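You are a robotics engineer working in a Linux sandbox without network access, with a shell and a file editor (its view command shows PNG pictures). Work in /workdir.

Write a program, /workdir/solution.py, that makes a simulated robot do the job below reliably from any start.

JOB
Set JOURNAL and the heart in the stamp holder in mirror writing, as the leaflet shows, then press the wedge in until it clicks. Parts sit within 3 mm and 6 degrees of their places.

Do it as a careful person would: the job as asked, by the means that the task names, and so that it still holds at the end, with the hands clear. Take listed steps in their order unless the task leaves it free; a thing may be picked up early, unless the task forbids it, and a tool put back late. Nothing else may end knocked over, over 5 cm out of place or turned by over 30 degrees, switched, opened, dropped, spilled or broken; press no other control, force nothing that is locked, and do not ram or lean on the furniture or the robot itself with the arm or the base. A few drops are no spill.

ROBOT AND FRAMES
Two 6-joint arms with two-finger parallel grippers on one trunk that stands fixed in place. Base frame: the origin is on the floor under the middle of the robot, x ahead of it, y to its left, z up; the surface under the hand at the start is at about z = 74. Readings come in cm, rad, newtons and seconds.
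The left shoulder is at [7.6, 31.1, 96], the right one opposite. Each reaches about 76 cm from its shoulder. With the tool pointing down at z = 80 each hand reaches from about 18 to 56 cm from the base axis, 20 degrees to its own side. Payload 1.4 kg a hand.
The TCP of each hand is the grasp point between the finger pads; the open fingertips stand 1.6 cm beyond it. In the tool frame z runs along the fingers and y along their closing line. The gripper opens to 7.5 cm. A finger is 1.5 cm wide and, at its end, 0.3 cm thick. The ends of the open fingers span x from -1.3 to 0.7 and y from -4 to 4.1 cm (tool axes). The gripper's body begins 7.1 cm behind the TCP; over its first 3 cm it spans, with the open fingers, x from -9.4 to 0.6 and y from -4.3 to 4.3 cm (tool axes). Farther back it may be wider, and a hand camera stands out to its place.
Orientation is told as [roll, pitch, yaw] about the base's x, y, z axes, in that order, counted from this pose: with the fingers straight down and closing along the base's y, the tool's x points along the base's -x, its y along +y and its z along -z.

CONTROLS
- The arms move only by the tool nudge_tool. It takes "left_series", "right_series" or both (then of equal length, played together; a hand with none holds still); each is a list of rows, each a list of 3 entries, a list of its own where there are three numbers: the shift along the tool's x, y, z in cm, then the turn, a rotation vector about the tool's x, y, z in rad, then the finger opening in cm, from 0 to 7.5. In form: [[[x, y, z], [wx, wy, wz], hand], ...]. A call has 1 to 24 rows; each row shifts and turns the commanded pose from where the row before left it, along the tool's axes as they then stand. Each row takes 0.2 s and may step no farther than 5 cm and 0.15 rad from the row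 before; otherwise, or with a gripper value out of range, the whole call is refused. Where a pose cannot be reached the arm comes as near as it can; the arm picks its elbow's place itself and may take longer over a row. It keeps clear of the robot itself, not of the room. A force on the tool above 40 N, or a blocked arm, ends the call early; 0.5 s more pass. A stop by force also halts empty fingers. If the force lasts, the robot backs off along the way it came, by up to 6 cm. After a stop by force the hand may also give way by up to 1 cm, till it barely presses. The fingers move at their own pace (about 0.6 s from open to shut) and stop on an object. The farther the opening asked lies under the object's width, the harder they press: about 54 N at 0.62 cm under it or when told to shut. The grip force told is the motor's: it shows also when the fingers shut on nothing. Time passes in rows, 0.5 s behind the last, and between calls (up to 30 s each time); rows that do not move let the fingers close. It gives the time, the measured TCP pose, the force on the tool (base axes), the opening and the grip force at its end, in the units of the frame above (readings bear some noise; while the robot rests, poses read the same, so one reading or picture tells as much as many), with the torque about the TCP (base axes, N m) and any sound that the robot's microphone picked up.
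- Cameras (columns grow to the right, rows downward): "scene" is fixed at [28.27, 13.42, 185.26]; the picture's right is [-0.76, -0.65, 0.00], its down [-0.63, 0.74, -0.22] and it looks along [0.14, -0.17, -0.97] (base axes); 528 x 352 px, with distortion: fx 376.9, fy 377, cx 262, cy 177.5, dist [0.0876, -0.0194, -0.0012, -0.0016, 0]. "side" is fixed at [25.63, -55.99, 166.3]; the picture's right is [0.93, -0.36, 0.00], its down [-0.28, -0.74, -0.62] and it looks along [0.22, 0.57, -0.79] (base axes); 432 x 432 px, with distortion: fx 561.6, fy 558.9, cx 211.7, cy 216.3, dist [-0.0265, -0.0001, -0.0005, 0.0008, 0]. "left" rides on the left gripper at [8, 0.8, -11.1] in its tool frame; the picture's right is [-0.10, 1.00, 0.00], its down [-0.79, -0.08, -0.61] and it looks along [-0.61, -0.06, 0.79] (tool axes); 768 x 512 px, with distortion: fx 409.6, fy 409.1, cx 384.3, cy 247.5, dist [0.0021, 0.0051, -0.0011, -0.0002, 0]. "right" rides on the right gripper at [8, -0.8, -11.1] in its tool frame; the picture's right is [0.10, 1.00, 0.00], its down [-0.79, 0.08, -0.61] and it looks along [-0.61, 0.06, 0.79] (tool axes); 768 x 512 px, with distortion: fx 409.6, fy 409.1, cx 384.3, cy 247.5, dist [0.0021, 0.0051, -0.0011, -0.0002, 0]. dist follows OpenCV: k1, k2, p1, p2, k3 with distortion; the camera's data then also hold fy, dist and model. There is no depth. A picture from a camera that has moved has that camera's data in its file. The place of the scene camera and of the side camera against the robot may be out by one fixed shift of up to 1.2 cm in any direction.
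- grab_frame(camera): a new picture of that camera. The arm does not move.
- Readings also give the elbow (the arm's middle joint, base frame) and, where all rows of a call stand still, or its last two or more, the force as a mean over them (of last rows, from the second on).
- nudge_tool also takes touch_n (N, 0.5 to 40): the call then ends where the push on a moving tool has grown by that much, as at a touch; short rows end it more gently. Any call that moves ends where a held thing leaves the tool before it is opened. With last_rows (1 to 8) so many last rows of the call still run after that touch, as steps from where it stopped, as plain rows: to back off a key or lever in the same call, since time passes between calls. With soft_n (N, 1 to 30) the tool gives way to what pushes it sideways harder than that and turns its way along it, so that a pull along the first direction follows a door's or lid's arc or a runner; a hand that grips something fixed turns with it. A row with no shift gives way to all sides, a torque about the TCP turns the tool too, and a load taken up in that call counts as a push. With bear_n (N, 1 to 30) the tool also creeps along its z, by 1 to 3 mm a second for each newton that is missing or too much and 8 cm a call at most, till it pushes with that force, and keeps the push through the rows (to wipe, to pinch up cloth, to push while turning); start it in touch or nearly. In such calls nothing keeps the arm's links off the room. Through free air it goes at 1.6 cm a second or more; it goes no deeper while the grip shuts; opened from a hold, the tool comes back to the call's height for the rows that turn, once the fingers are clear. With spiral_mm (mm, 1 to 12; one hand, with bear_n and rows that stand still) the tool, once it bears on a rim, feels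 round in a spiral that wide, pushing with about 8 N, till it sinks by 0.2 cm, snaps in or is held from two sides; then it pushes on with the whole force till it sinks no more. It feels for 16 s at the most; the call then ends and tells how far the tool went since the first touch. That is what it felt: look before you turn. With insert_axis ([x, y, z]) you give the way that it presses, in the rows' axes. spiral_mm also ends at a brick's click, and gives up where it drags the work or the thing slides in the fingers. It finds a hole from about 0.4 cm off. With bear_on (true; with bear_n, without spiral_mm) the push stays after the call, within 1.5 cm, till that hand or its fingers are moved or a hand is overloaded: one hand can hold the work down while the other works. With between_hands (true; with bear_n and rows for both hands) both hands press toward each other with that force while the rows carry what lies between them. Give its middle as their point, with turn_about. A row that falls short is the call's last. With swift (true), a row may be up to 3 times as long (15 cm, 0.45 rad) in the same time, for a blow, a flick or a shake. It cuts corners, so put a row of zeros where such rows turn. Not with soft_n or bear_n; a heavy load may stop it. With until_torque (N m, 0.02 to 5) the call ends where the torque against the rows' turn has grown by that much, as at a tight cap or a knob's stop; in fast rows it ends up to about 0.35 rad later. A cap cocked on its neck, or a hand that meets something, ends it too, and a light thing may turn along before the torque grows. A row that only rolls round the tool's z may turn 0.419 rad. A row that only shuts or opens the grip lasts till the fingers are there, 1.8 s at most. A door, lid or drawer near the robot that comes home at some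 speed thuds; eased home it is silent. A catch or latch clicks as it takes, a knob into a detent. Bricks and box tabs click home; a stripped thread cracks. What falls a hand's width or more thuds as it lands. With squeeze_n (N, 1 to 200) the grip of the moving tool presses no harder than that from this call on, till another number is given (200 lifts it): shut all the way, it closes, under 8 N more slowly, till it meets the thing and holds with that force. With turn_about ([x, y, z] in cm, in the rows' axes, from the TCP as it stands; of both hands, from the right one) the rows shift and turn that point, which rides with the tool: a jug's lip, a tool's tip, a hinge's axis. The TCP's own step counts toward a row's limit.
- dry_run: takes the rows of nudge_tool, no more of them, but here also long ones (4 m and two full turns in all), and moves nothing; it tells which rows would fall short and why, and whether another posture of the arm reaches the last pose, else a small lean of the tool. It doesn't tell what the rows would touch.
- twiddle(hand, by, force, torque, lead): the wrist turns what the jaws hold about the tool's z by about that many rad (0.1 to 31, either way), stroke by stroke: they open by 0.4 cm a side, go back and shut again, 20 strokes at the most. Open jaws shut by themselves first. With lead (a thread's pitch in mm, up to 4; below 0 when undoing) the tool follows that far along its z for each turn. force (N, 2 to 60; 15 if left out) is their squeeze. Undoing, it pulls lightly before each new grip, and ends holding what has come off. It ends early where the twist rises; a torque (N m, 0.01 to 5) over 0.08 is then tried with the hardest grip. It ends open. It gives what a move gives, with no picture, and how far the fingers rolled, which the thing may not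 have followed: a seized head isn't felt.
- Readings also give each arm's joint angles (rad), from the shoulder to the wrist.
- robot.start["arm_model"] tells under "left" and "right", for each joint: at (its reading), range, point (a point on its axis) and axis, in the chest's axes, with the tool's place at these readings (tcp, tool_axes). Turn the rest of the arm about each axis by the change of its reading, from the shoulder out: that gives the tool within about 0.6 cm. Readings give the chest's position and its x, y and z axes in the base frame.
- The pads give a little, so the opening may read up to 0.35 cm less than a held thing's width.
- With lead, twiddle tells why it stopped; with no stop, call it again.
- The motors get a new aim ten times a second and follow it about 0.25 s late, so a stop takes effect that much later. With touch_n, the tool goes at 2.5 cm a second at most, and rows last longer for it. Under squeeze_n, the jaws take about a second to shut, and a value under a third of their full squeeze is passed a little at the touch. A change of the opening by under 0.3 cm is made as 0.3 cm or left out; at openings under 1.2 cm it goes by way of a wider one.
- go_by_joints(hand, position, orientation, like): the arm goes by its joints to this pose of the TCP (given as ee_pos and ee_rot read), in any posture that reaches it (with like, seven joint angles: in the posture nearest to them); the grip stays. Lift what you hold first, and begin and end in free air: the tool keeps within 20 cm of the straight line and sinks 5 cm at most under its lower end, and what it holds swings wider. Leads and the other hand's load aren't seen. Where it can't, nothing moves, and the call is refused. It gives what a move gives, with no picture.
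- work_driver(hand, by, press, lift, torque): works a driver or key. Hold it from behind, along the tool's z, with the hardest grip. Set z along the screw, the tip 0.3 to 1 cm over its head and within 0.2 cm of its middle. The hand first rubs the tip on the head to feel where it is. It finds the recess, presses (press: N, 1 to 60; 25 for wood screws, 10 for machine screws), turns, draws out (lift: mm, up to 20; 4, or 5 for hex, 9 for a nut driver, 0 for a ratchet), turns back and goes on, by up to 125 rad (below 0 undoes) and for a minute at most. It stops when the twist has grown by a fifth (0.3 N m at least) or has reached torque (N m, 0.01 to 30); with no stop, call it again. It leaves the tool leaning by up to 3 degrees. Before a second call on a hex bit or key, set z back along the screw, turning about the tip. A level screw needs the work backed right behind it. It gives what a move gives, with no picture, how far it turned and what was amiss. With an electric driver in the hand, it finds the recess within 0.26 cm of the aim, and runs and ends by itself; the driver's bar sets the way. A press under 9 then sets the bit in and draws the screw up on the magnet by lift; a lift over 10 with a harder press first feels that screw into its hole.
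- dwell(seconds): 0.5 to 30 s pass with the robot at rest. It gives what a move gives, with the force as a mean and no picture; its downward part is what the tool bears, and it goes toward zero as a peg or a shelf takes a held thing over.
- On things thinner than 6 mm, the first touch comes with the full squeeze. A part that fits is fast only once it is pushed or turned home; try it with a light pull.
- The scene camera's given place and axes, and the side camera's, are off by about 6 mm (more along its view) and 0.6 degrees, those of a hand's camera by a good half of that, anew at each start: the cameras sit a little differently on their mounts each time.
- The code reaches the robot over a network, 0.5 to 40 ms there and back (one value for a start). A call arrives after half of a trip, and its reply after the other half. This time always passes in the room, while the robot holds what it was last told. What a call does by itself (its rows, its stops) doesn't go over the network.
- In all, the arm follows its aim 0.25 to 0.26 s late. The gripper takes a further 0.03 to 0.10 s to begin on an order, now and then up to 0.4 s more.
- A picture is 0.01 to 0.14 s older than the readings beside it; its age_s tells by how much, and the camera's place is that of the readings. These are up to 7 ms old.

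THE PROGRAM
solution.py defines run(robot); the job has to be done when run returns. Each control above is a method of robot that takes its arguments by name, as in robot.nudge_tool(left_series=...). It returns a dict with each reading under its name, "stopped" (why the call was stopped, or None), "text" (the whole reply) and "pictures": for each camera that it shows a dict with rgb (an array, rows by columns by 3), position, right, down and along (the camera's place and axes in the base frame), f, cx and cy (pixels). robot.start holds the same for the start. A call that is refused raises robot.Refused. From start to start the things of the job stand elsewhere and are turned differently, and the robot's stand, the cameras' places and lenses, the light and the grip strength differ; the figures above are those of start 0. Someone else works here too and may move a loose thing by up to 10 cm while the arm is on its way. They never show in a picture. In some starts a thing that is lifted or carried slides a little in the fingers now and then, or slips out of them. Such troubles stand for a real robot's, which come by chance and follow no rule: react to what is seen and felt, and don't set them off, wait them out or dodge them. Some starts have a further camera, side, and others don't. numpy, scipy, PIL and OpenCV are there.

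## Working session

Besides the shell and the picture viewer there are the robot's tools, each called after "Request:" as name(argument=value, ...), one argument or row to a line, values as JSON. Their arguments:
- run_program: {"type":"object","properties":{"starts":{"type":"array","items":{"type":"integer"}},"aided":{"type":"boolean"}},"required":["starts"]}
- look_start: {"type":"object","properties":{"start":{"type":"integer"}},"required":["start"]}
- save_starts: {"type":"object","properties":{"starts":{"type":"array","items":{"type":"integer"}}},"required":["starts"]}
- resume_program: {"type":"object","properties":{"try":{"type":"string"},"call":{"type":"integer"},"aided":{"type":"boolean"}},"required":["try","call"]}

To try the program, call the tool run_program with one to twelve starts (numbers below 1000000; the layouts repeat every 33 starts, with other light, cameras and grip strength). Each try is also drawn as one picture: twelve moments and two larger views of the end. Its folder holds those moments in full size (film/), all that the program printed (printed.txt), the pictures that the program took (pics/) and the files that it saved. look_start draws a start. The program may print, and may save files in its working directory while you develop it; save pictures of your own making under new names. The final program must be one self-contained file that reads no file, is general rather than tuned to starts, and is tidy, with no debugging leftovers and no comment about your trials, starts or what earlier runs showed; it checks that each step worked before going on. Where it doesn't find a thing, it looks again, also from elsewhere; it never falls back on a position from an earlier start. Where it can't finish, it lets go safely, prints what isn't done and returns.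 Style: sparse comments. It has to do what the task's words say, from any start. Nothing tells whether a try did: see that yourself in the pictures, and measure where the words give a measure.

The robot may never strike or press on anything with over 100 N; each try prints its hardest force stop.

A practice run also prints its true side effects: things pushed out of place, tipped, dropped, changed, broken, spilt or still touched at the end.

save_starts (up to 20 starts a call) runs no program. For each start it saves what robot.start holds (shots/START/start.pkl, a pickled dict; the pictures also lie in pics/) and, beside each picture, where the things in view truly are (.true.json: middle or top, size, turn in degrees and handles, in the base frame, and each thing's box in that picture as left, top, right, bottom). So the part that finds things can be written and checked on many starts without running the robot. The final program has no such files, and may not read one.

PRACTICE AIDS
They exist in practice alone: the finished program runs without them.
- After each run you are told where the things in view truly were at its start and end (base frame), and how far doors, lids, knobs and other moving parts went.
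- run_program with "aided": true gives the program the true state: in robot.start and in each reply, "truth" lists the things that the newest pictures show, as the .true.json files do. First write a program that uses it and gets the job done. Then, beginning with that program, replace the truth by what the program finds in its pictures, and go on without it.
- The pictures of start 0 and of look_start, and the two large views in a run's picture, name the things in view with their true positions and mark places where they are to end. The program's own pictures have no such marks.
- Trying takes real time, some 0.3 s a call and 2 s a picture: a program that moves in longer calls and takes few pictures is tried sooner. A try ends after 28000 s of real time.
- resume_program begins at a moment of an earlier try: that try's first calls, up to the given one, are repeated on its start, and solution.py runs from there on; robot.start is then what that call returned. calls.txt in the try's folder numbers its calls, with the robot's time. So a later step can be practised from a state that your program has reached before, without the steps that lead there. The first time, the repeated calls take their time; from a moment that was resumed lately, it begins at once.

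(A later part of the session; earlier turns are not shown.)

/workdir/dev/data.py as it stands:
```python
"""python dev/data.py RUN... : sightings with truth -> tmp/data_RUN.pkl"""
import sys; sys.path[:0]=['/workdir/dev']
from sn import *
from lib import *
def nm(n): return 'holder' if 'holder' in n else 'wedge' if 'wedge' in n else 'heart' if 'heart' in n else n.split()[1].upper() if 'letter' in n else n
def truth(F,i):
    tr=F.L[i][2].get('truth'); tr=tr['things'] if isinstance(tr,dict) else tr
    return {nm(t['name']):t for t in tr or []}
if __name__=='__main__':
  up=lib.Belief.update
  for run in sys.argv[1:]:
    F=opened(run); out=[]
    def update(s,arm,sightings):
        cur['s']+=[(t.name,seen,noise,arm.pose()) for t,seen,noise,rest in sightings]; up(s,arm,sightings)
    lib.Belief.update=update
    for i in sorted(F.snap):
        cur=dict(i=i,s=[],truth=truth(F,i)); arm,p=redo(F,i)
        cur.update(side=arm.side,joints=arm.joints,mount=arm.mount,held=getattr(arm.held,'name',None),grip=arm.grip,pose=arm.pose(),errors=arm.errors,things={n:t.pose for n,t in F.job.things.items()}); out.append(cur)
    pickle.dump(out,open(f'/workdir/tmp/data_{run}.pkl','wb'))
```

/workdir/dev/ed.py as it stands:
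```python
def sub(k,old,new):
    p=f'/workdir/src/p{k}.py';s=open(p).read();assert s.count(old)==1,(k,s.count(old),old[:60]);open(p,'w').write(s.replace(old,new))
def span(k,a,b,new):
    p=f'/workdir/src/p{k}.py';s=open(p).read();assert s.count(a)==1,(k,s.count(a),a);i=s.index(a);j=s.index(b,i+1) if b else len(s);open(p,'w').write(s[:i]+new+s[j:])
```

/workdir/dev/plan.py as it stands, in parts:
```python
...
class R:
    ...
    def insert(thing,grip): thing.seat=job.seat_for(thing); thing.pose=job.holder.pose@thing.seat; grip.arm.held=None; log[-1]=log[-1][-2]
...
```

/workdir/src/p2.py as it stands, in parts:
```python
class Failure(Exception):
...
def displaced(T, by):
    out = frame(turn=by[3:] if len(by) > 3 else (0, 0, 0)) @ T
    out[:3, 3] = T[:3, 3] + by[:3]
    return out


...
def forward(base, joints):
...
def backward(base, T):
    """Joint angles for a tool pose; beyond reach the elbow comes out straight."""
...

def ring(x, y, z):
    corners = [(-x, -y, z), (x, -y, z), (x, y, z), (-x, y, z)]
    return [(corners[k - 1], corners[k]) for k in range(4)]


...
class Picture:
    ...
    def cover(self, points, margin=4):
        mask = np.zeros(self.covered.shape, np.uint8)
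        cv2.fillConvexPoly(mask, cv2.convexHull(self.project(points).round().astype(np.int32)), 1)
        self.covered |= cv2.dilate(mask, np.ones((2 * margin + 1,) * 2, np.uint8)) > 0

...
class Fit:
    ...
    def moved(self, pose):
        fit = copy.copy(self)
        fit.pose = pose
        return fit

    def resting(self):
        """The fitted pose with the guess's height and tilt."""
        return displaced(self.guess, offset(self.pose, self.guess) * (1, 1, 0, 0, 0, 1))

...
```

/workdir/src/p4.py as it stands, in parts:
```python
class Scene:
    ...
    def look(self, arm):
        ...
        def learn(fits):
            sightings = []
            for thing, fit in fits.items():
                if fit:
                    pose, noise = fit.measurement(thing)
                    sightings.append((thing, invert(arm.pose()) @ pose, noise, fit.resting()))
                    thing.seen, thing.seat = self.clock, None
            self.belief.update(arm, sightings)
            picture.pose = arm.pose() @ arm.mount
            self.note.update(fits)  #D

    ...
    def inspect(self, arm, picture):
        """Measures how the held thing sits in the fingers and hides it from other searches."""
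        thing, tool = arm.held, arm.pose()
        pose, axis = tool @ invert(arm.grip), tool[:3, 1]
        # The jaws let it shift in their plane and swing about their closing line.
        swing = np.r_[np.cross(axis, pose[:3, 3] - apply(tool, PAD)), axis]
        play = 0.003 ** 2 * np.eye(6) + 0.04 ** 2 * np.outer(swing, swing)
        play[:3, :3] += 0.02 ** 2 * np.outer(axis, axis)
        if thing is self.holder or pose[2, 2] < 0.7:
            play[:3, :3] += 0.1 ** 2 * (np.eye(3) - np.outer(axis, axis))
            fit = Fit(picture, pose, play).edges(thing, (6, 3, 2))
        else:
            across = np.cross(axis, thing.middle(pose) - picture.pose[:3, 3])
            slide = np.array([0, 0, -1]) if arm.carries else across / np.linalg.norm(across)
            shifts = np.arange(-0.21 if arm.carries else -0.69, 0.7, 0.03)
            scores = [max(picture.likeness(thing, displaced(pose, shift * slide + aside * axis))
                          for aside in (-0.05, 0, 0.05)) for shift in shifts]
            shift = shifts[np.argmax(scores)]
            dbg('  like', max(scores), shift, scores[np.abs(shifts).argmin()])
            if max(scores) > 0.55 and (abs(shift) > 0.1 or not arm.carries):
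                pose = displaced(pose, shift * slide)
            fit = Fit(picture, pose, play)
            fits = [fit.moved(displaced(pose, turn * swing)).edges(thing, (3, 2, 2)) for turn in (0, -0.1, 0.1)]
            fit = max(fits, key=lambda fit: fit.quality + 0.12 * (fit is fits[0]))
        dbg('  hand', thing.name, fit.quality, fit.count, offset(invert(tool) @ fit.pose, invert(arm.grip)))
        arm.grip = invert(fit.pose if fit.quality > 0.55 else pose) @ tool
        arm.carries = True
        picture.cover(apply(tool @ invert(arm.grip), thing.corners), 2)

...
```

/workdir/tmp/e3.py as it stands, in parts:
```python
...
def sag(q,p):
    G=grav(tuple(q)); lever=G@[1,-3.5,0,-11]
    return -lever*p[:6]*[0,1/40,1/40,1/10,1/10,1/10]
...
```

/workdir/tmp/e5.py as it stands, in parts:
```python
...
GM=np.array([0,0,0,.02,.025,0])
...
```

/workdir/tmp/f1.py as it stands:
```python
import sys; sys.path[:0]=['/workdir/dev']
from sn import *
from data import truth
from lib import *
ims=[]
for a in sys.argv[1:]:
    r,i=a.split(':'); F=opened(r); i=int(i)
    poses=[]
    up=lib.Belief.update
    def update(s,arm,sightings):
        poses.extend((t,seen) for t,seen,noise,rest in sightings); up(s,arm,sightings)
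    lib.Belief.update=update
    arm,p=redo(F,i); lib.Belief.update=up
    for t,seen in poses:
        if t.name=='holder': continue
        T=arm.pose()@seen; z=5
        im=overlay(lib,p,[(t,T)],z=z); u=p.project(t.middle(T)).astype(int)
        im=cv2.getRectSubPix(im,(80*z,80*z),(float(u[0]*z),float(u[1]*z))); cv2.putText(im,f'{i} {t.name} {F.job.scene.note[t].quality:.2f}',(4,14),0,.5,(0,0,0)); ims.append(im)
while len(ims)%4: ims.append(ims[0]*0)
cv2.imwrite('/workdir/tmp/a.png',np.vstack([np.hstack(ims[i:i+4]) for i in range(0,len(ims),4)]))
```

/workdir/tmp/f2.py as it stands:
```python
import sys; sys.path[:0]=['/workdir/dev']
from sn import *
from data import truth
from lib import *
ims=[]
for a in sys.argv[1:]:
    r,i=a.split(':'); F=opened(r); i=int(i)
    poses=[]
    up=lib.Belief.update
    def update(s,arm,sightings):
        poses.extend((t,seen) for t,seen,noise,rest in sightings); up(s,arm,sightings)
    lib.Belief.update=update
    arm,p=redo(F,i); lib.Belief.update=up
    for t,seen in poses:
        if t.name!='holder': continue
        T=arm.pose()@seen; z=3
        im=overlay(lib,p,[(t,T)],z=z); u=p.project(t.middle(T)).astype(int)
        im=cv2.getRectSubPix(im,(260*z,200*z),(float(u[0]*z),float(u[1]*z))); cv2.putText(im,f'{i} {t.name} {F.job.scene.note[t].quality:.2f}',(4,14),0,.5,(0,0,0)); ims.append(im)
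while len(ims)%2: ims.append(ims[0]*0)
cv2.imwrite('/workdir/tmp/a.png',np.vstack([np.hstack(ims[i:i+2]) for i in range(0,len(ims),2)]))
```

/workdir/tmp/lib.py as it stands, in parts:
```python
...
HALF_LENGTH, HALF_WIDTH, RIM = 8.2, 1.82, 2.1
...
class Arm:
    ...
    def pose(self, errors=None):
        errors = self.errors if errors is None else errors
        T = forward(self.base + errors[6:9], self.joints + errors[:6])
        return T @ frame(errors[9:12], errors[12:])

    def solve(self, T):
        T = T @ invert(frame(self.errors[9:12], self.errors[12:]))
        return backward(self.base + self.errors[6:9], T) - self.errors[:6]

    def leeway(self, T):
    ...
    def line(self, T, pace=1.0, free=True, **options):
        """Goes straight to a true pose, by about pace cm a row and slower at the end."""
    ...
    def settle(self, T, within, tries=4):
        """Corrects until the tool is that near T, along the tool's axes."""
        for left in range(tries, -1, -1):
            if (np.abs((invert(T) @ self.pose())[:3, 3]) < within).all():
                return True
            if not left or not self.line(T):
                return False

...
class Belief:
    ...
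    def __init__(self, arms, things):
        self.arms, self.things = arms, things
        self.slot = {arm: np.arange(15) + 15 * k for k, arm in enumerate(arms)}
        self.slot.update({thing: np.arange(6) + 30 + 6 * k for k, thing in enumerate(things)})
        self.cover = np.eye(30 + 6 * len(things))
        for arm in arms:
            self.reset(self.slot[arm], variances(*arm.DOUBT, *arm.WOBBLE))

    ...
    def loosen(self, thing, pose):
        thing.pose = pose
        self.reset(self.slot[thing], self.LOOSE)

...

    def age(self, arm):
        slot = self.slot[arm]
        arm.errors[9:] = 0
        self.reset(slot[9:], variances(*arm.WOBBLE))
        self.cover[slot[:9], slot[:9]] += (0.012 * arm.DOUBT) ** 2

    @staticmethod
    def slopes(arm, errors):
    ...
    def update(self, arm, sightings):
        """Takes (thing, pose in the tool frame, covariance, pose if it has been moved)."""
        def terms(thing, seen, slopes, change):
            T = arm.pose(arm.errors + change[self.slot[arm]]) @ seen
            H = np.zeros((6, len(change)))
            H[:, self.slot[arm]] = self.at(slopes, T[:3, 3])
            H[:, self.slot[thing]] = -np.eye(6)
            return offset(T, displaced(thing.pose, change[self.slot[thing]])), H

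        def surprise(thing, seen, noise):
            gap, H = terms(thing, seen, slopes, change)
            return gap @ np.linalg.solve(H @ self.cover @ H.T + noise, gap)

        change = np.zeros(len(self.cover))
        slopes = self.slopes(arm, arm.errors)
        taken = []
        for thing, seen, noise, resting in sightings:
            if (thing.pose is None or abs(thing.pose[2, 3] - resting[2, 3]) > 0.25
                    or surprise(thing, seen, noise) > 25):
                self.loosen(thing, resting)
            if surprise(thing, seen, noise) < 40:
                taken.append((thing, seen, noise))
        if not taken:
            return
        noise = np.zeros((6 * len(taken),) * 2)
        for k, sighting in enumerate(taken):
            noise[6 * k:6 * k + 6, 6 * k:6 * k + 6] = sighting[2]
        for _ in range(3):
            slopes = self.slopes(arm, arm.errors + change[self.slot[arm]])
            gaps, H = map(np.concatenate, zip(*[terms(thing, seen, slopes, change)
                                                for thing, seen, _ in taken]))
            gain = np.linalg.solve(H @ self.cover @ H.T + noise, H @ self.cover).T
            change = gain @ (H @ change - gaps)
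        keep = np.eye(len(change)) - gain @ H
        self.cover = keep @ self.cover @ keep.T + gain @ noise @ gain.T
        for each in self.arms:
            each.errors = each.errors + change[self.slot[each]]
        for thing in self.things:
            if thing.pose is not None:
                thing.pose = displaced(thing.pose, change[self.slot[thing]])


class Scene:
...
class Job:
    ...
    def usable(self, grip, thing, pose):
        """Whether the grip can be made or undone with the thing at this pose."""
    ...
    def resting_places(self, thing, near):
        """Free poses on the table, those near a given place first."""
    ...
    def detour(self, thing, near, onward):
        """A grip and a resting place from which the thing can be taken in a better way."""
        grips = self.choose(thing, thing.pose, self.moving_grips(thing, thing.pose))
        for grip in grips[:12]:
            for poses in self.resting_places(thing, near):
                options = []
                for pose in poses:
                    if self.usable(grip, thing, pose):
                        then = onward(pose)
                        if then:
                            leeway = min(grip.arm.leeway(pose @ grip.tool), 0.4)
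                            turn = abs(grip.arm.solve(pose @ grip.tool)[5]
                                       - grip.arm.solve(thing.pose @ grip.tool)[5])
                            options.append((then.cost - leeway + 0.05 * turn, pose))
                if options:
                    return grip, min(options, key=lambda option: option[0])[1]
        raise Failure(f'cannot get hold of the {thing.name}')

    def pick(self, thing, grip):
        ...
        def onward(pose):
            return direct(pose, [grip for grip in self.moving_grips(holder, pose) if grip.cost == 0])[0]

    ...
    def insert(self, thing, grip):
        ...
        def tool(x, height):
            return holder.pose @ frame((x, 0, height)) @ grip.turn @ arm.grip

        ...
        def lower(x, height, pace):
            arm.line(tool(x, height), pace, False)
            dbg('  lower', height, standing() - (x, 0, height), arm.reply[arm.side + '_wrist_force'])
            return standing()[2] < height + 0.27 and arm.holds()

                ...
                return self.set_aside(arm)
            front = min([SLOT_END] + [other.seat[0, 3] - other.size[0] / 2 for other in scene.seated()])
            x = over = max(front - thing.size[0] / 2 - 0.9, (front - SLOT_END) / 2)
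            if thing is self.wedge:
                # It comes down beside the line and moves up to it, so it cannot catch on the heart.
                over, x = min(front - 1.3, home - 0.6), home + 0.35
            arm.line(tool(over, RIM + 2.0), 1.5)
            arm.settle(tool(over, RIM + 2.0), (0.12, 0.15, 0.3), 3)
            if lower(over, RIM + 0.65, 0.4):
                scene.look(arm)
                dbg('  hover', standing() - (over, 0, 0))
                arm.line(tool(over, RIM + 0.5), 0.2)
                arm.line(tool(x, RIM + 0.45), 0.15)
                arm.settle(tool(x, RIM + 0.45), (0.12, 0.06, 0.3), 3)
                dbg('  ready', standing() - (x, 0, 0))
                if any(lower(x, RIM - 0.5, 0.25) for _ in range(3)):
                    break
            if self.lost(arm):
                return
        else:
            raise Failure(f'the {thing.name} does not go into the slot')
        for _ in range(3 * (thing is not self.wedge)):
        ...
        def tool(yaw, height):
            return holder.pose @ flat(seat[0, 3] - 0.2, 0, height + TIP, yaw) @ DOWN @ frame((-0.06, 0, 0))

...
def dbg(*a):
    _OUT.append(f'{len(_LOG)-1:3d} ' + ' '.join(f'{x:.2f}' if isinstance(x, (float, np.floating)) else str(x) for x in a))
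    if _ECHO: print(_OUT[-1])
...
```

View /workdir/tmp/a.png

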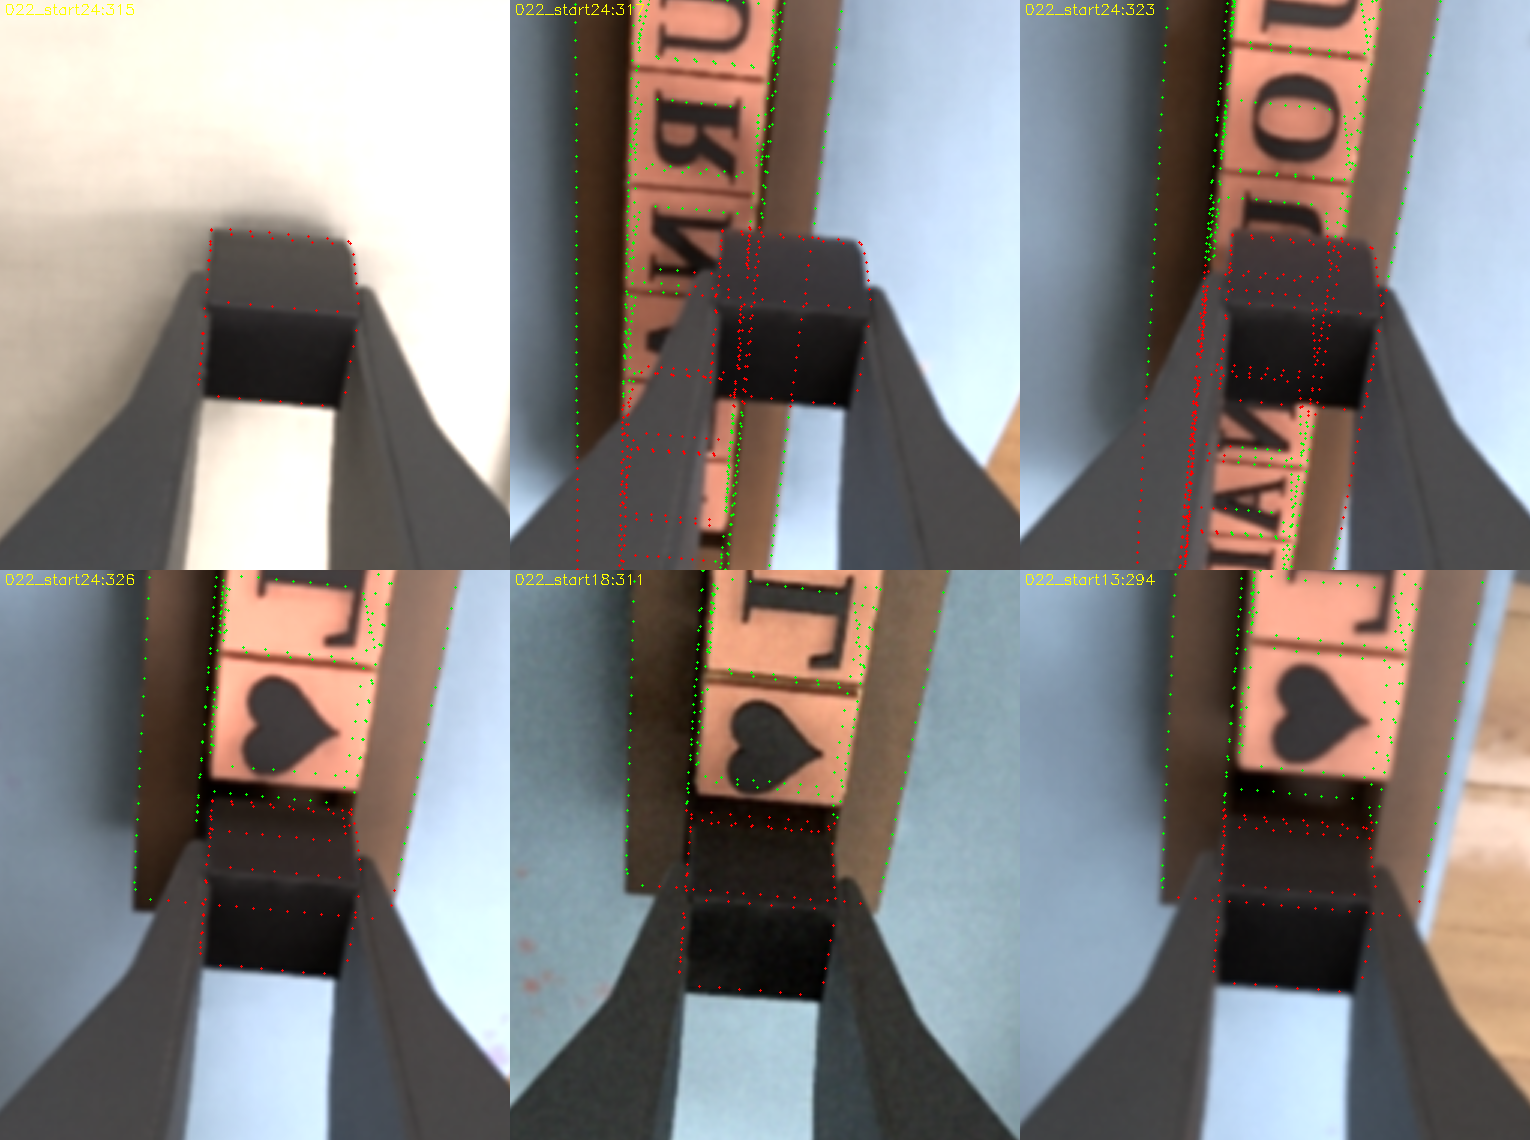

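```bash
cd /workdir && (cd tmp; python - <<'E'
from e5 import *
for q in ([0,.6,1.8,.74,0,0],[0,.6,1.8,.24,0,0],[0,.6,1.8,.24,0,1.4],[0,.6,1.8,.74,.3,0],[0,.6,1.8,.74,.3,1.4],[0,.6,1.8,.74,0,1.4],[0,.6,1.8,.74,0,-1.4]):
    q=np.array(q); print(q,sag(q,GM)[3:5],0.026*np.cos(q[1:4].sum()-np.pi/2),-.014*q[4])
E
) ; python - <<'E'
import sys; sys.path.insert(0,'/workdir/dev')
from ed import *
sub(4,"if max(scores) > 0.55 and (abs(shift) > 0.1 or not arm.carries):","if max(scores) > max(0.55, scores[np.abs(shifts).argmin()] + 0.1 * arm.carries):")
sub(2,'''def ring(x, y, z):''','''def droop(joints):
    """How far the wrist's joints give way, unread, to the gripper's weight."""
    return np.array([0, 0, 0, 0.026 * np.sin(joints[1:4].sum()), -0.014 * joints[4], 0])


def ring(x, y, z):''')
sub(3,"T = forward(self.base + errors[6:9], self.joints + errors[:6])","T = forward(self.base + errors[6:9], self.joints + errors[:6] + droop(self.joints))")
sub(3,"        return backward(self.base + self.errors[6:9], T) - self.errors[:6]\n","        joints = backward(self.base + self.errors[6:9], T) - self.errors[:6]\n        return joints - droop(joints)\n")
sub(3,"        self.cover = np.eye(30 + 6 * len(things))\n","        self.cover = np.eye(30 + 6 * len(things))\n        self.posture = {arm: arm.joints for arm in arms}\n")
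sub(3,'''    def age(self, arm):
        slot = self.slot[arm]
''','''    def age(self, arm):
        """Lets the arm's errors wander, the more the farther it has moved."""
        slot = self.slot[arm]
        moved, self.posture[arm] = arm.joints - self.posture[arm], arm.joints
''')
sub(3,"        self.cover[slot[:9], slot[:9]] += (0.012 * arm.DOUBT) ** 2\n","        self.cover[slot[:9], slot[:9]] += (0.012 * arm.DOUBT) ** 2\n        self.cover[slot[:6], slot[:6]] += (0.003 * moved) ** 2\n")
sub(3,'''        """Takes (thing, pose in the tool frame, covariance, pose if it has been moved)."""''','''        """Takes (thing, pose in the tool frame, covariance, pose if it has been moved).

        Returns the things whose sightings were credible.
        """''')
span(3,"        taken = []\n","        noise = np.zeros((6 * len(taken)",'''        for thing, seen, noise, resting in sightings:
            if (thing.pose is None or abs(thing.pose[2, 3] - resting[2, 3]) > 0.25
                    or surprise(thing, seen, noise) > 25):
                self.loosen(thing, resting)
        for _ in range(2):
            taken = [sighting[:3] for sighting in sightings if surprise(*sighting[:3]) < 30]
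            if 2 * len(taken) >= len(sightings):
                break
            dbg('   SURPRISE', [(s[0].name, round(surprise(*s[:3]))) for s in sightings])
            self.cover[self.slot[arm][:9], self.slot[arm][:9]] += (0.3 * arm.DOUBT) ** 2
        if not taken:
            return []
''')
sub(3,'''                thing.pose = displaced(thing.pose, change[self.slot[thing]])
''','''                thing.pose = displaced(thing.pose, change[self.slot[thing]])
        return [sighting[0] for sighting in taken]
''')
sub(4,'''                    thing.seen, thing.seat = self.clock, None
            self.belief.update(arm, sightings)
''','''            for thing in self.belief.update(arm, sightings):
                thing.seen, thing.seat = self.clock, None
''')
span(5,"        for grip in grips[:12]:\n","        raise Failure(f'cannot get hold",'''        for grip in grips[:12]:
            arm, options = grip.arm, []
            for poses in self.resting_places(thing, near):
                for pose in poses:
                    then = self.usable(grip, thing, pose) and onward(pose)
                    if then:
                        leeway = min(arm.leeway(pose @ grip.tool), then.arm.leeway(pose @ then.tool), 0.45)
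                        turn = abs(arm.solve(pose @ grip.tool)[5] - arm.solve(thing.pose @ grip.tool)[5])
                        far = np.linalg.norm(pose[:2, 3] - near[:2])
                        options.append((then.cost - 2 * leeway + 0.05 * turn + 0.02 * far, pose))
                if len(options) > 60:
                    break
            if options:
                return grip, min(options, key=lambda option: option[0])[1]
''')
sub(5,"arm.line(tool(over, RIM + 0.5), 0.2)","arm.line(tool(over, RIM + 0.58), 0.2)")
sub(5,'''                arm.line(tool(x, RIM + 0.45), 0.15)
                arm.settle(tool(x, RIM + 0.45), (0.12, 0.06, 0.3), 3)''','''                arm.line(tool(x, RIM + 0.53), 0.15)
                arm.settle(tool(x, RIM + 0.53), (0.12, 0.06, 0.3), 3)''')
sub(5,"if lower(over, RIM + 0.65, 0.4):","if lower(over, RIM + 0.75, 0.4):")
E
sed -i 's/; up(s,arm,sightings)/; return up(s,arm,sightings)/' dev/data.py tmp/f1.py tmp/f2.py
python dev/build.py; time python dev/plan.py 5 24 13 20 18 2>&1 | tail
```

```text
[0.   0.6  1.8  0.74 0.   0.  ] [-0.002 -0.   ] 4.1408975828667485e-05 -0.0
[0.   0.6  1.8  0.24 0.   0.  ] [ 0.011 -0.   ] 0.012501387989704862 -0.0
[0.   0.6  1.8  0.24 0.   1.4 ] [ 0.012 -0.002] 0.012501387989704862 -0.0
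[0.   0.6  1.8  0.74 0.3  0.  ] [-0.002 -0.004] 4.1408975828667485e-05 -0.0042
[0.   0.6  1.8  0.74 0.3  1.4 ] [-0.    -0.006] 4.1408975828667485e-05 -0.0042
[0.   0.6  1.8  0.74 0.   1.4 ] [-0.    -0.002] 4.1408975828667485e-05 -0.0
[ 0.    0.6   1.8   0.74  0.   -1.4 ] [-0.     0.002] 4.1408975828667485e-05 -0.0
1667 lines
5 ho:l11 J:l11 l l r R:r11 r l A:l20 l l r r 1s
24 ho:r42e J:l20 r l U:r11 r R:r29 r l A:l20 r l he:r11 r r 3s
13 ho:r42 J:l20 l O:l11 r r r l A:l0 l l r r 1s
20 ho:r34 J:l20 r l r R:r0 r l A:l29 l L:l11 l r r 2s
18 ho:l20 l l r r N:l0 r A:l0 r L:l0 r he:r0 r we:r11 r 2s
real	0m10.468s
user	0m10.402s
sys	0m0.117s
```

Request:
run_program(
  starts=[5,54,55,59,60,61,63,64,65,39],
  aided=true,
)

```text
start 5: the program ran to its end; ended at 484 s after 330 calls; force stops 0; side effects: none; picture: runs/023_start5/film.png
truly, at the start (base frame, cm): stamp holder middle [48.7, 2.4, 75.0], turned 45.0 degrees; letter j block middle [58.2, 22.3, 75.6], turned -94.0 degrees; letter o block middle [52.3, 22.8, 75.6], turned -94.0 degrees; letter u block middle [48.5, -15.6, 75.6], turned -108.0 degrees; letter r block middle [54.2, -17.5, 75.6], turned -108.0 degrees; letter n block middle [52.7, 28.3, 75.6], turned -94.0 degrees; letter a block middle [59.1, 33.3, 75.6], turned -94.0 degrees; letter l block middle [53.1, 33.8, 75.6], turned -94.0 degrees; heart block middle [46.8, -20.8, 75.6], turned -108.0 degrees; locking wedge middle [45.1, -26.1, 75.5], turned -108.0 degrees; grey type tray middle [55.7, 28.0, 74.4], turned -94.0 degrees; letter e block middle [58.7, 27.8, 75.6], turned -94.0 degrees; white type tray middle [49.6, -21.8, 74.4], turned -108.0 degrees; letter s block middle [52.5, -22.7, 75.6], turned -108.0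 degrees; letter t block middle [50.8, -27.9, 75.6], turned -108.0 degrees
truly, at the end (base frame, cm): stamp holder middle [28.7, -3.8, 75.0], turned -89.0 degrees; letter j block middle [28.8, -10.1, 76.2], turned -89.0 degrees; letter o block middle [28.8, -8.6, 76.2], turned -89.0 degrees; letter u block middle [28.7, -7.0, 76.2], turned -90.0 degrees; letter r block middle [28.7, -5.3, 76.2], turned -89.0 degrees; letter n block middle [28.7, -3.7, 76.2], turned -89.0 degrees; letter a block middle [28.6, -2.0, 76.2], turned -89.0 degrees; letter l block middle [28.6, -0.5, 76.2], turned -89.0 degrees; heart block middle [28.6, 0.9, 76.2], turned -89.0 degrees; locking wedge middle [28.6, 2.5, 76.1], turned -90.0 degrees; letter t block middle [50.8, -27.9, 75.6], turned -108.0 degrees; white type tray middle [49.6, -21.8, 74.4], turned -108.0 degrees; letter s block middle [52.5, -22.7, 75.6], turned -108.0 degrees; grey type tray middle [55.7, 28.0, 74.4], turned -94.0 degrees; letter e block middle [58.7, 27.8, 75.6], turned -94.0 degrees
done
calls 331 real 402

start 54: the program ran to its end; ended at 494 s after 323 calls; force stops 0; side effects: none; picture: runs/023_start54/film.png
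truly, at the start (base frame, cm): stamp holder middle [57.1, -0.3, 75.0], turned 59.0 degrees; letter j block middle [58.4, 19.7, 75.6], turned -101.0 degrees; letter o block middle [52.5, 20.8, 75.6], turned -101.0 degrees; letter u block middle [48.6, -18.5, 75.6], turned -124.0 degrees; letter r block middle [53.6, -21.8, 75.6], turned -124.0 degrees; letter n block middle [53.5, 26.2, 75.6], turned -101.0 degrees; letter a block middle [60.5, 30.5, 75.6], turned -101.0 degrees; letter l block middle [54.6, 31.6, 75.6], turned -101.0 degrees; heart block middle [45.6, -23.1, 75.6], turned -124.0 degrees; locking wedge middle [42.6, -27.7, 75.5], turned -124.0 degrees; white type tray middle [48.1, -24.8, 74.4], turned -124.0 degrees; letter s block middle [50.6, -26.4, 75.6], turned -124.0 degrees; letter t block middle [47.5, -31.0, 75.6], turned -124.0 degrees
truly, at the end (base frame, cm): stamp holder middle [27.5, -4.0, 75.0], turned -91.0 degrees; letter j block middle [27.3, -10.4, 76.2], turned -91.0 degrees; letter o block middle [27.4, -8.9, 76.2], turned -92.0 degrees; letter u block middle [27.4, -7.3, 76.2], turned -92.0 degrees; letter r block middle [27.4, -5.7, 76.2], turned -92.0 degrees; letter n block middle [27.5, -4.0, 76.2], turned -92.0 degrees; letter a block middle [27.5, -2.4, 76.2], turned -92.0 degrees; letter l block middle [27.6, -0.9, 76.2], turned -92.0 degrees; heart block middle [27.6, 0.6, 76.2], turned -92.0 degrees; locking wedge middle [27.6, 2.2, 76.1], turned -90.0 degrees; letter t block middle [47.5, -31.0, 75.6], turned -124.0 degrees; white type tray middle [48.1, -24.8, 74.4], turned -124.0 degrees; letter s block middle [50.6, -26.4, 75.6], turned -124.0 degrees; grey type tray middle [56.5, 25.7, 74.4], turned -101.0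 degrees
done
calls 324 real 413

start 55: the program ran to its end; ended at 484 s after 305 calls; force stops 0; side effects: none; picture: runs/023_start55/film.png
truly, at the start (base frame, cm): stamp holder middle [51.4, -0.1, 75.0], turned 130.0 degrees; letter j block middle [53.5, 15.6, 75.6], turned -87.0 degrees; letter o block middle [47.5, 15.3, 75.6], turned -87.0 degrees; letter u block middle [50.7, -16.2, 75.6], turned -81.0 degrees; letter r block middle [56.6, -15.2, 75.6], turned -81.0 degrees; letter n block middle [47.3, 20.8, 75.6], turned -87.0 degrees; letter a block middle [53.0, 26.6, 75.6], turned -87.0 degrees; letter l block middle [47.0, 26.3, 75.6], turned -87.0 degrees; heart block middle [51.6, -21.6, 75.6], turned -81.0 degrees; locking wedge middle [52.5, -27.1, 75.5], turned -81.0 degrees; grey type tray middle [50.3, 20.9, 74.4], turned -87.0 degrees; letter t block middle [58.4, -26.1, 75.6], turned -81.0 degrees; letter e block middle [53.3, 21.1, 75.6], turned -87.0 degrees
truly, at the end (base frame, cm): stamp holder middle [28.2, -4.0, 75.0], turned -90.0 degrees; letter j block middle [28.2, -10.3, 76.2], turned -90.0 degrees; letter o block middle [28.2, -8.9, 76.2], turned -90.0 degrees; letter u block middle [28.2, -7.2, 76.2], turned -90.0 degrees; letter r block middle [28.2, -5.6, 76.2], turned -90.0 degrees; letter n block middle [28.2, -3.9, 76.2], turned -90.0 degrees; letter a block middle [28.2, -2.3, 76.2], turned -90.0 degrees; letter l block middle [28.2, -0.8, 76.2], turned -90.0 degrees; heart block middle [28.3, 0.7, 76.2], turned -90.0 degrees; locking wedge middle [28.3, 2.2, 76.1], turned 90.0 degrees; grey type tray middle [50.3, 20.9, 74.4], turned -87.0 degrees; letter e block middle [53.3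, 21.1, 75.6], turned -87.0 degrees; letter t block middle [58.4, -26.1, 75.6], turned -81.0 degrees; white type tray middle [54.6, -21.1, 74.4], turned -81.0 degrees
done
calls 306 real 401

start 59: the program ran to its end; ended at 458 s after 305 calls; force stops 0; side effects: none; picture: runs/023_start59/film.png
truly, at the start (base frame, cm): stamp holder middle [55.5, -4.0, 75.0], turned 82.0 degrees; letter j block middle [49.4, 14.5, 75.6], turned -106.0 degrees; letter o block middle [43.7, 16.1, 75.6], turned -106.0 degrees; letter u block middle [47.8, -24.5, 75.6], turned -108.0 degrees; letter r block middle [53.6, -26.4, 75.6], turned -108.0 degrees; letter n block middle [45.2, 21.4, 75.6], turned -106.0 degrees; letter a block middle [52.4, 25.1, 75.6], turned -106.0 degrees; letter l block middle [46.7, 26.7, 75.6], turned -106.0 degrees; heart block middle [46.2, -29.8, 75.6], turned -108.0 degrees; locking wedge middle [44.5, -35.0, 75.5], turned -108.0 degrees; letter t block middle [50.2, -36.8, 75.6], turned -108.0 degrees; white type tray middle [49.0, -30.7, 74.4], turned -108.0 degrees; letter s block middle [51.9, -31.6, 75.6], turned -108.0 degrees; grey type tray middle [48.0, 20.6, 74.4], turned -106.0 degrees; letter e block middle [50.9, 19.8, 75.6], turned -106.0 degrees
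truly, at the end (base frame, cm): stamp holder middle [25.9, -1.7, 75.0], turned -88.0 degrees; letter j block middle [26.2, -8.0, 76.2], turned -88.0 degrees; letter o block middle [26.1, -6.5, 76.2], turned -88.0 degrees; letter u block middle [26.1, -4.9, 76.2], turned -88.0 degrees; letter r block middle [26.0, -3.3, 76.2], turned -88.0 degrees; letter n block middle [26.0, -1.6, 76.2], turned -88.0 degrees; letter a block middle [25.9, 0.0, 76.2], turned -88.0 degrees; letter l block middle [25.8, 1.5, 76.2], turned -88.0 degrees; heart block middle [25.8, 3.0, 76.2], turned -88.0 degrees; locking wedge middle [25.7, 4.5, 76.2], turned 91.0 degrees; letter t block middle [50.2, -36.8, 75.6], turned -108.0 degrees; white type tray middle [49.0, -30.7, 74.4], turned -108.0 degrees; letter s block middle [51.9, -31.6, 75.6], turned -108.0 degrees; grey type tray middle [48.0, 20.6, 74.4], turned -106.0 degrees; letter e block middle [50.9, 19.8, 75.6], turned -106.0 degrees
not done: press the wedge in
calls 306 real 388

start 60: the program ran to its end; ended at 413 s after 272 calls; force stops 0; side effects: none; picture: runs/023_start60/film.png
truly, at the start (base frame, cm): stamp holder middle [60.5, -5.1, 75.0], turned 70.0 degrees; letter j block middle [53.9, 21.6, 75.6], turned -101.0 degrees; letter o block middle [48.1, 22.8, 75.6], turned -101.0 degrees; letter u block middle [39.6, -6.3, 75.6], turned -111.0 degrees; letter r block middle [45.2, -8.5, 75.6], turned -111.0 degrees; letter n block middle [49.1, 28.1, 75.6], turned -101.0 degrees; letter a block middle [56.1, 32.4, 75.6], turned -101.0 degrees; letter l block middle [50.2, 33.5, 75.6], turned -101.0 degrees; heart block middle [37.6, -11.4, 75.6], turned -111.0 degrees; locking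 wedge middle [35.6, -16.6, 75.5], turned -111.0 degrees; letter t block middle [41.2, -18.7, 75.6], turned -111.0 degrees; white type tray middle [40.4, -12.5, 74.4], turned -111.0 degrees; letter s block middle [43.2, -13.6, 75.6], turned -111.0 degrees; grey type tray middle [52.1, 27.6, 74.4], turned -101.0 degrees; letter e block middle [55.0, 27.0, 75.6], turned -101.0 degrees
truly, at the end (base frame, cm): stamp holder middle [28.7, -4.3, 75.0], turned -91.0 degrees; letter j block middle [28.6, -10.6, 76.2], turned -90.0 degrees; letter o block middle [28.6, -9.1, 76.2], turned -91.0 degrees; letter u block middle [28.7, -7.4, 76.2], turned -91.0 degrees; letter r block middle [28.7, -5.8, 76.2], turned -91.0 degrees; letter n block middle [28.7, -4.1, 76.2], turned -91.0 degrees; letter a block middle [28.7, -2.5, 76.2], turned -91.0 degrees; letter l block middle [28.7, -1.0, 76.2], turned -91.0 degrees; heart block middle [28.8, 0.4, 76.2], turned -91.0 degrees; locking wedge middle [28.8, 2.0, 76.1], turned -91.0 degrees; letter t block middle [41.2, -18.7, 75.6], turned -111.0 degrees; grey type tray middle [52.1, 27.6, 74.4], turned -101.0 degrees; letter e block middle [55.0, 27.0, 75.6], turned -101.0 degrees; letter s block middle [43.2, -13.6, 75.6], turned -111.0 degrees; white type tray middle [40.4, -12.5, 74.4], turned -111.0 degrees
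done
calls 273 real 358

start 61: the program ran to its end; ended at 400 s after 262 calls; force stops 0; side effects: none; picture: runs/023_start61/film.png
truly, at the start (base frame, cm): stamp holder middle [71.0, -23.8, 75.0], turned -85.0 degrees; letter j block middle [47.9, 3.3, 75.6], turned -108.0 degrees; letter o block middle [42.1, 5.1, 75.6], turned -108.0 degrees; letter u block middle [45.5, -27.6, 75.6], turned -76.0 degrees; letter r block middle [51.3, -26.2, 75.6], turned -76.0 degrees; letter n block middle [43.8, 10.4, 75.6], turned -108.0 degrees; letter a block middle [51.3, 13.7, 75.6], turned -108.0 degrees; letter l block middle [45.5, 15.6, 75.6], turned -108.0 degrees; heart block middle [46.8, -33.0, 75.6], turned -76.0 degrees; locking wedge middle [48.1, -38.3, 75.5], turned -76.0 degrees; white type tray middle [49.7, -32.3, 74.4], turned -76.0 degrees; letter t block middle [54.0, -36.9, 75.6], turned -76.0 degrees; letter s block middle [52.6, -31.5, 75.6], turned -76.0 degrees; grey type tray middle [46.7, 9.4, 74.4], turned -108.0 degrees
truly, at the end (base frame, cm): stamp holder middle [31.8, -1.8, 75.0], turned -82.0 degrees; letter j block middle [32.6, -8.1, 76.2], turned -82.0 degrees; letter o block middle [32.4, -6.6, 76.2], turned -82.0 degrees; letter u block middle [32.2, -5.0, 76.2], turned -81.0 degrees; letter r block middle [32.0, -3.3, 76.2], turned -82.0 degrees; letter n block middle [31.8, -1.7, 76.2], turned -82.0 degrees; letter a block middle [31.6, -0.1, 76.2], turned -82.0 degrees; letter l block middle [31.4, 1.4, 76.2], turned -82.0 degrees; heart block middle [31.1, 2.9, 76.2], turned -82.0 degrees; locking wedge middle [30.9, 4.4, 76.1], turned 98.0 degrees; white type tray middle [49.7, -32.3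, 74.4], turned -76.0 degrees; letter t block middle [54.0, -36.9, 75.6], turned -76.0 degrees; letter s block middle [52.6, -31.5, 75.6], turned -76.0 degrees
done
calls 263 real 340

start 63: the program ran to its end; ended at 421 s after 272 calls; force stops 0; side effects: none; picture: runs/023_start63/film.png
truly, at the start (base frame, cm): stamp holder middle [64.6, -17.6, 75.0], turned 75.0 degrees; letter j block middle [46.5, 2.4, 75.6], turned -99.0 degrees; letter o block middle [40.6, 3.4, 75.6], turned -99.0 degrees; letter u block middle [43.4, -17.8, 75.6], turned -112.0 degrees; letter r block middle [49.0, -20.0, 75.6], turned -112.0 degrees; letter n block middle [41.4, 8.8, 75.6], turned -99.0 degrees; letter a block middle [48.2, 13.3, 75.6], turned -99.0 degrees; letter l block middle [42.3, 14.2, 75.6], turned -99.0 degrees; heart block middle [41.4, -22.9, 75.6], turned -112.0 degrees; locking wedge middle [39.3, -28.0, 75.5], turned -112.0 degrees; grey type tray middle [44.4, 8.3, 74.4], turned -99.0 degrees; letter e block middle [47.4, 7.8, 75.6], turned -99.0 degrees; letter t block middle [44.9, -30.2, 75.6], turned -112.0 degrees; white type tray middle [44.2, -24.0, 74.4], turned -112.0 degrees; letter s block middle [46.9, -25.1, 75.6], turned -112.0 degrees
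truly, at the end (base frame, cm): stamp holder middle [29.9, -4.0, 75.0], turned -89.0 degrees; letter j block middle [30.0, -10.4, 76.2], turned -89.0 degrees; letter o block middle [30.0, -8.9, 76.2], turned -89.0 degrees; letter u block middle [30.0, -7.2, 76.2], turned -89.0 degrees; letter r block middle [29.9, -5.6, 76.2], turned -89.0 degrees; letter n block middle [29.9, -3.9, 76.2], turned -89.0 degrees; letter a block middle [29.9, -2.3, 76.2], turned -89.0 degrees; letter l block middle [29.9, -0.8, 76.2], turned -89.0 degrees; heart block middle [29.9, 0.7, 76.2], turned -89.0 degrees; locking wedge middle [29.9, 2.3, 76.1], turned -89.0 degrees; letter t block middle [44.9, -30.2, 75.6], turned -112.0 degrees; white type tray middle [44.2, -24.0, 74.4], turned -112.0 degrees; letter s block middle [46.9, -25.1, 75.6], turned -112.0 degrees
done
calls 273 real 373

start 64: the program ran to its end; ended at 499 s after 355 calls; force stops 0; side effects: none; picture: runs/023_start64/film.png
truly, at the start (base frame, cm): stamp holder middle [58.4, -2.5, 75.0], turned -86.0 degrees; letter j block middle [54.9, 12.6, 75.6], turned -87.0 degrees; letter o block middle [48.9, 12.3, 75.6], turned -87.0 degrees; letter u block middle [51.6, -18.5, 75.6], turned -127.0 degrees; letter r block middle [56.4, -22.1, 75.6], turned -127.0 degrees; letter n block middle [48.6, 17.8, 75.6], turned -87.0 degrees; letter a block middle [54.3, 23.6, 75.6], turned -87.0 degrees; letter l block middle [48.3, 23.3, 75.6], turned -87.0 degrees; heart block middle [48.3, -22.9, 75.6], turned -127.0 degrees; locking wedge middle [45.0, -27.3, 75.5], turned -127.0 degrees; letter t block middle [49.8, -30.9, 75.6], turned -127.0 degrees; letter s block middle [53.1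, -26.5, 75.6], turned -127.0 degrees; white type tray middle [50.7, -24.7, 74.4], turned -127.0 degrees; grey type tray middle [51.6, 17.9, 74.4], turned -87.0 degrees; letter e block middle [54.6, 18.1, 75.6], turned -87.0 degrees
truly, at the end (base frame, cm): stamp holder middle [28.9, -1.7, 75.0], turned -91.0 degrees; letter j block middle [28.9, -8.0, 76.2], turned -91.0 degrees; letter o block middle [28.9, -6.6, 76.2], turned -91.0 degrees; letter u block middle [28.9, -4.9, 76.2], turned -91.0 degrees; letter r block middle [28.9, -3.3, 76.2], turned -91.0 degrees; letter n block middle [28.9, -1.6, 76.2], turned -91.0 degrees; letter a block middle [29.0, 0.0, 76.2], turned -91.0 degrees; letter l block middle [29.0, 1.5, 76.2], turned -91.0 degrees; heart block middle [29.0, 3.0, 76.2], turned -91.0 degrees; locking wedge middle [29.0, 4.5, 76.2], turned -91.0 degrees; letter t block middle [49.8, -30.9, 75.6], turned -127.0 degrees; letter s block middle [53.1, -26.5, 75.6], turned -127.0 degrees; white type tray middle [50.7, -24.7, 74.4], turned -127.0 degrees; grey type tray middle [51.6, 17.9, 74.4], turned -87.0 degrees
not done: press the wedge in
calls 356 real 435

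start 65: the program ran to its end; ended at 536 s after 360 calls; force stops 0; side effects: none; picture: runs/023_start65/film.png
truly, at the start (base frame, cm): stamp holder middle [48.8, 1.2, 75.0], turned -172.0 degrees; letter j block middle [48.8, 27.2, 75.6], turned -112.0 degrees; letter o block middle [43.3, 29.5, 75.6], turned -112.0 degrees; letter u block middle [55.3, -14.9, 75.6], turned -125.0 degrees; letter r block middle [60.2, -18.3, 75.6], turned -125.0 degrees; letter n block middle [45.4, 34.6, 75.6], turned -112.0 degrees; letter a block middle [53.0, 37.3, 75.6], turned -112.0 degrees; letter l block middle [47.4, 39.6, 75.6], turned -112.0 degrees; heart block middle [52.1, -19.4, 75.6], turned -125.0 degrees; locking wedge middle [49.0, -23.9, 75.5], turned -125.0 degrees; grey type tray middle [48.1, 33.4, 74.4], turned -112.0 degrees; letter t block middle [53.9, -27.3, 75.6], turned -125.0 degrees; letter e block middle [50.9, 32.3, 75.6], turned -112.0 degrees; white type tray middle [54.6, -21.1, 74.4], turned -125.0 degrees; letter s block middle [57.1, -22.8, 75.6], turned -125.0 degrees
truly, at the end (base frame, cm): stamp holder middle [27.5, -3.9, 75.0], turned -93.0 degrees; letter j block middle [27.2, -10.3, 76.2], turned -93.0 degrees; letter o block middle [27.3, -8.8, 76.2], turned -93.0 degrees; letter u block middle [27.4, -7.2, 76.2], turned -93.0 degrees; letter r block middle [27.4, -5.5, 76.2], turned -93.0 degrees; letter n block middle [27.5, -3.9, 76.2], turned -93.0 degrees; letter a block middle [27.6, -2.3, 76.2], turned -93.0 degrees; letter l block middle [27.6, -0.8, 76.2], turned -93.0 degrees; heart block middle [27.7, 0.7, 76.2], turned -93.0 degrees; locking wedge middle [27.8, 2.4, 76.1], turned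 -92.0 degrees; grey type tray middle [48.1, 33.4, 74.4], turned -112.0 degrees; letter e block middle [50.9, 32.3, 75.6], turned -112.0 degrees; letter t block middle [53.9, -27.3, 75.6], turned -125.0 degrees; white type tray middle [54.6, -21.1, 74.4], turned -125.0 degrees; letter s block middle [57.1, -22.8, 75.6], turned -125.0 degrees
done
calls 361 real 452

start 39: the program ran to its end; ended at 428 s after 286 calls; force stops 0; side effects: none; picture: runs/023_start39/film.png
truly, at the start (base frame, cm): stamp holder middle [62.4, -7.7, 75.0], turned 57.0 degrees; letter j block middle [49.2, 7.1, 75.6], turned -101.0 degrees; letter o block middle [43.3, 8.3, 75.6], turned -101.0 degrees; letter u block middle [57.2, -26.5, 75.6], turned -83.0 degrees; letter r block middle [63.1, -25.7, 75.6], turned -83.0 degrees; letter n block middle [44.4, 13.7, 75.6], turned -101.0 degrees; letter a block middle [51.4, 17.9, 75.6], turned -101.0 degrees; letter l block middle [45.5, 19.1, 75.6], turned -101.0 degrees; heart block middle [57.9, -32.0, 75.6], turned -83.0 degrees; locking wedge middle [58.6, -37.4, 75.5], turned -83.0 degrees; grey type tray middle [47.3, 13.1, 74.4], turned -101.0 degrees
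truly, at the end (base frame, cm): stamp holder middle [28.4, -3.0, 75.0], turned -90.0 degrees; letter j block middle [28.4, -9.3, 76.2], turned -90.0 degrees; letter o block middle [28.4, -7.8, 76.2], turned -90.0 degrees; letter u block middle [28.4, -6.1, 76.2], turned -90.0 degrees; letter r block middle [28.4, -4.5, 76.2], turned -90.0 degrees; letter n block middle [28.4, -2.8, 76.2], turned -90.0 degrees; letter a block middle [28.4, -1.2, 76.2], turned -90.0 degrees; letter l block middle [28.4, 0.3, 76.2], turned -90.0 degrees; heart block middle [28.3, 1.8, 76.2], turned -89.0 degrees; locking wedge middle [28.3, 3.3, 76.1], turned -90.0 degrees; white type tray middle [60.9, -31.6, 74.4], turned -83.0 degrees; letter t block middle [64.6, -36.6, 75.6], turned -83.0 degrees
done
calls 287 real 362
```

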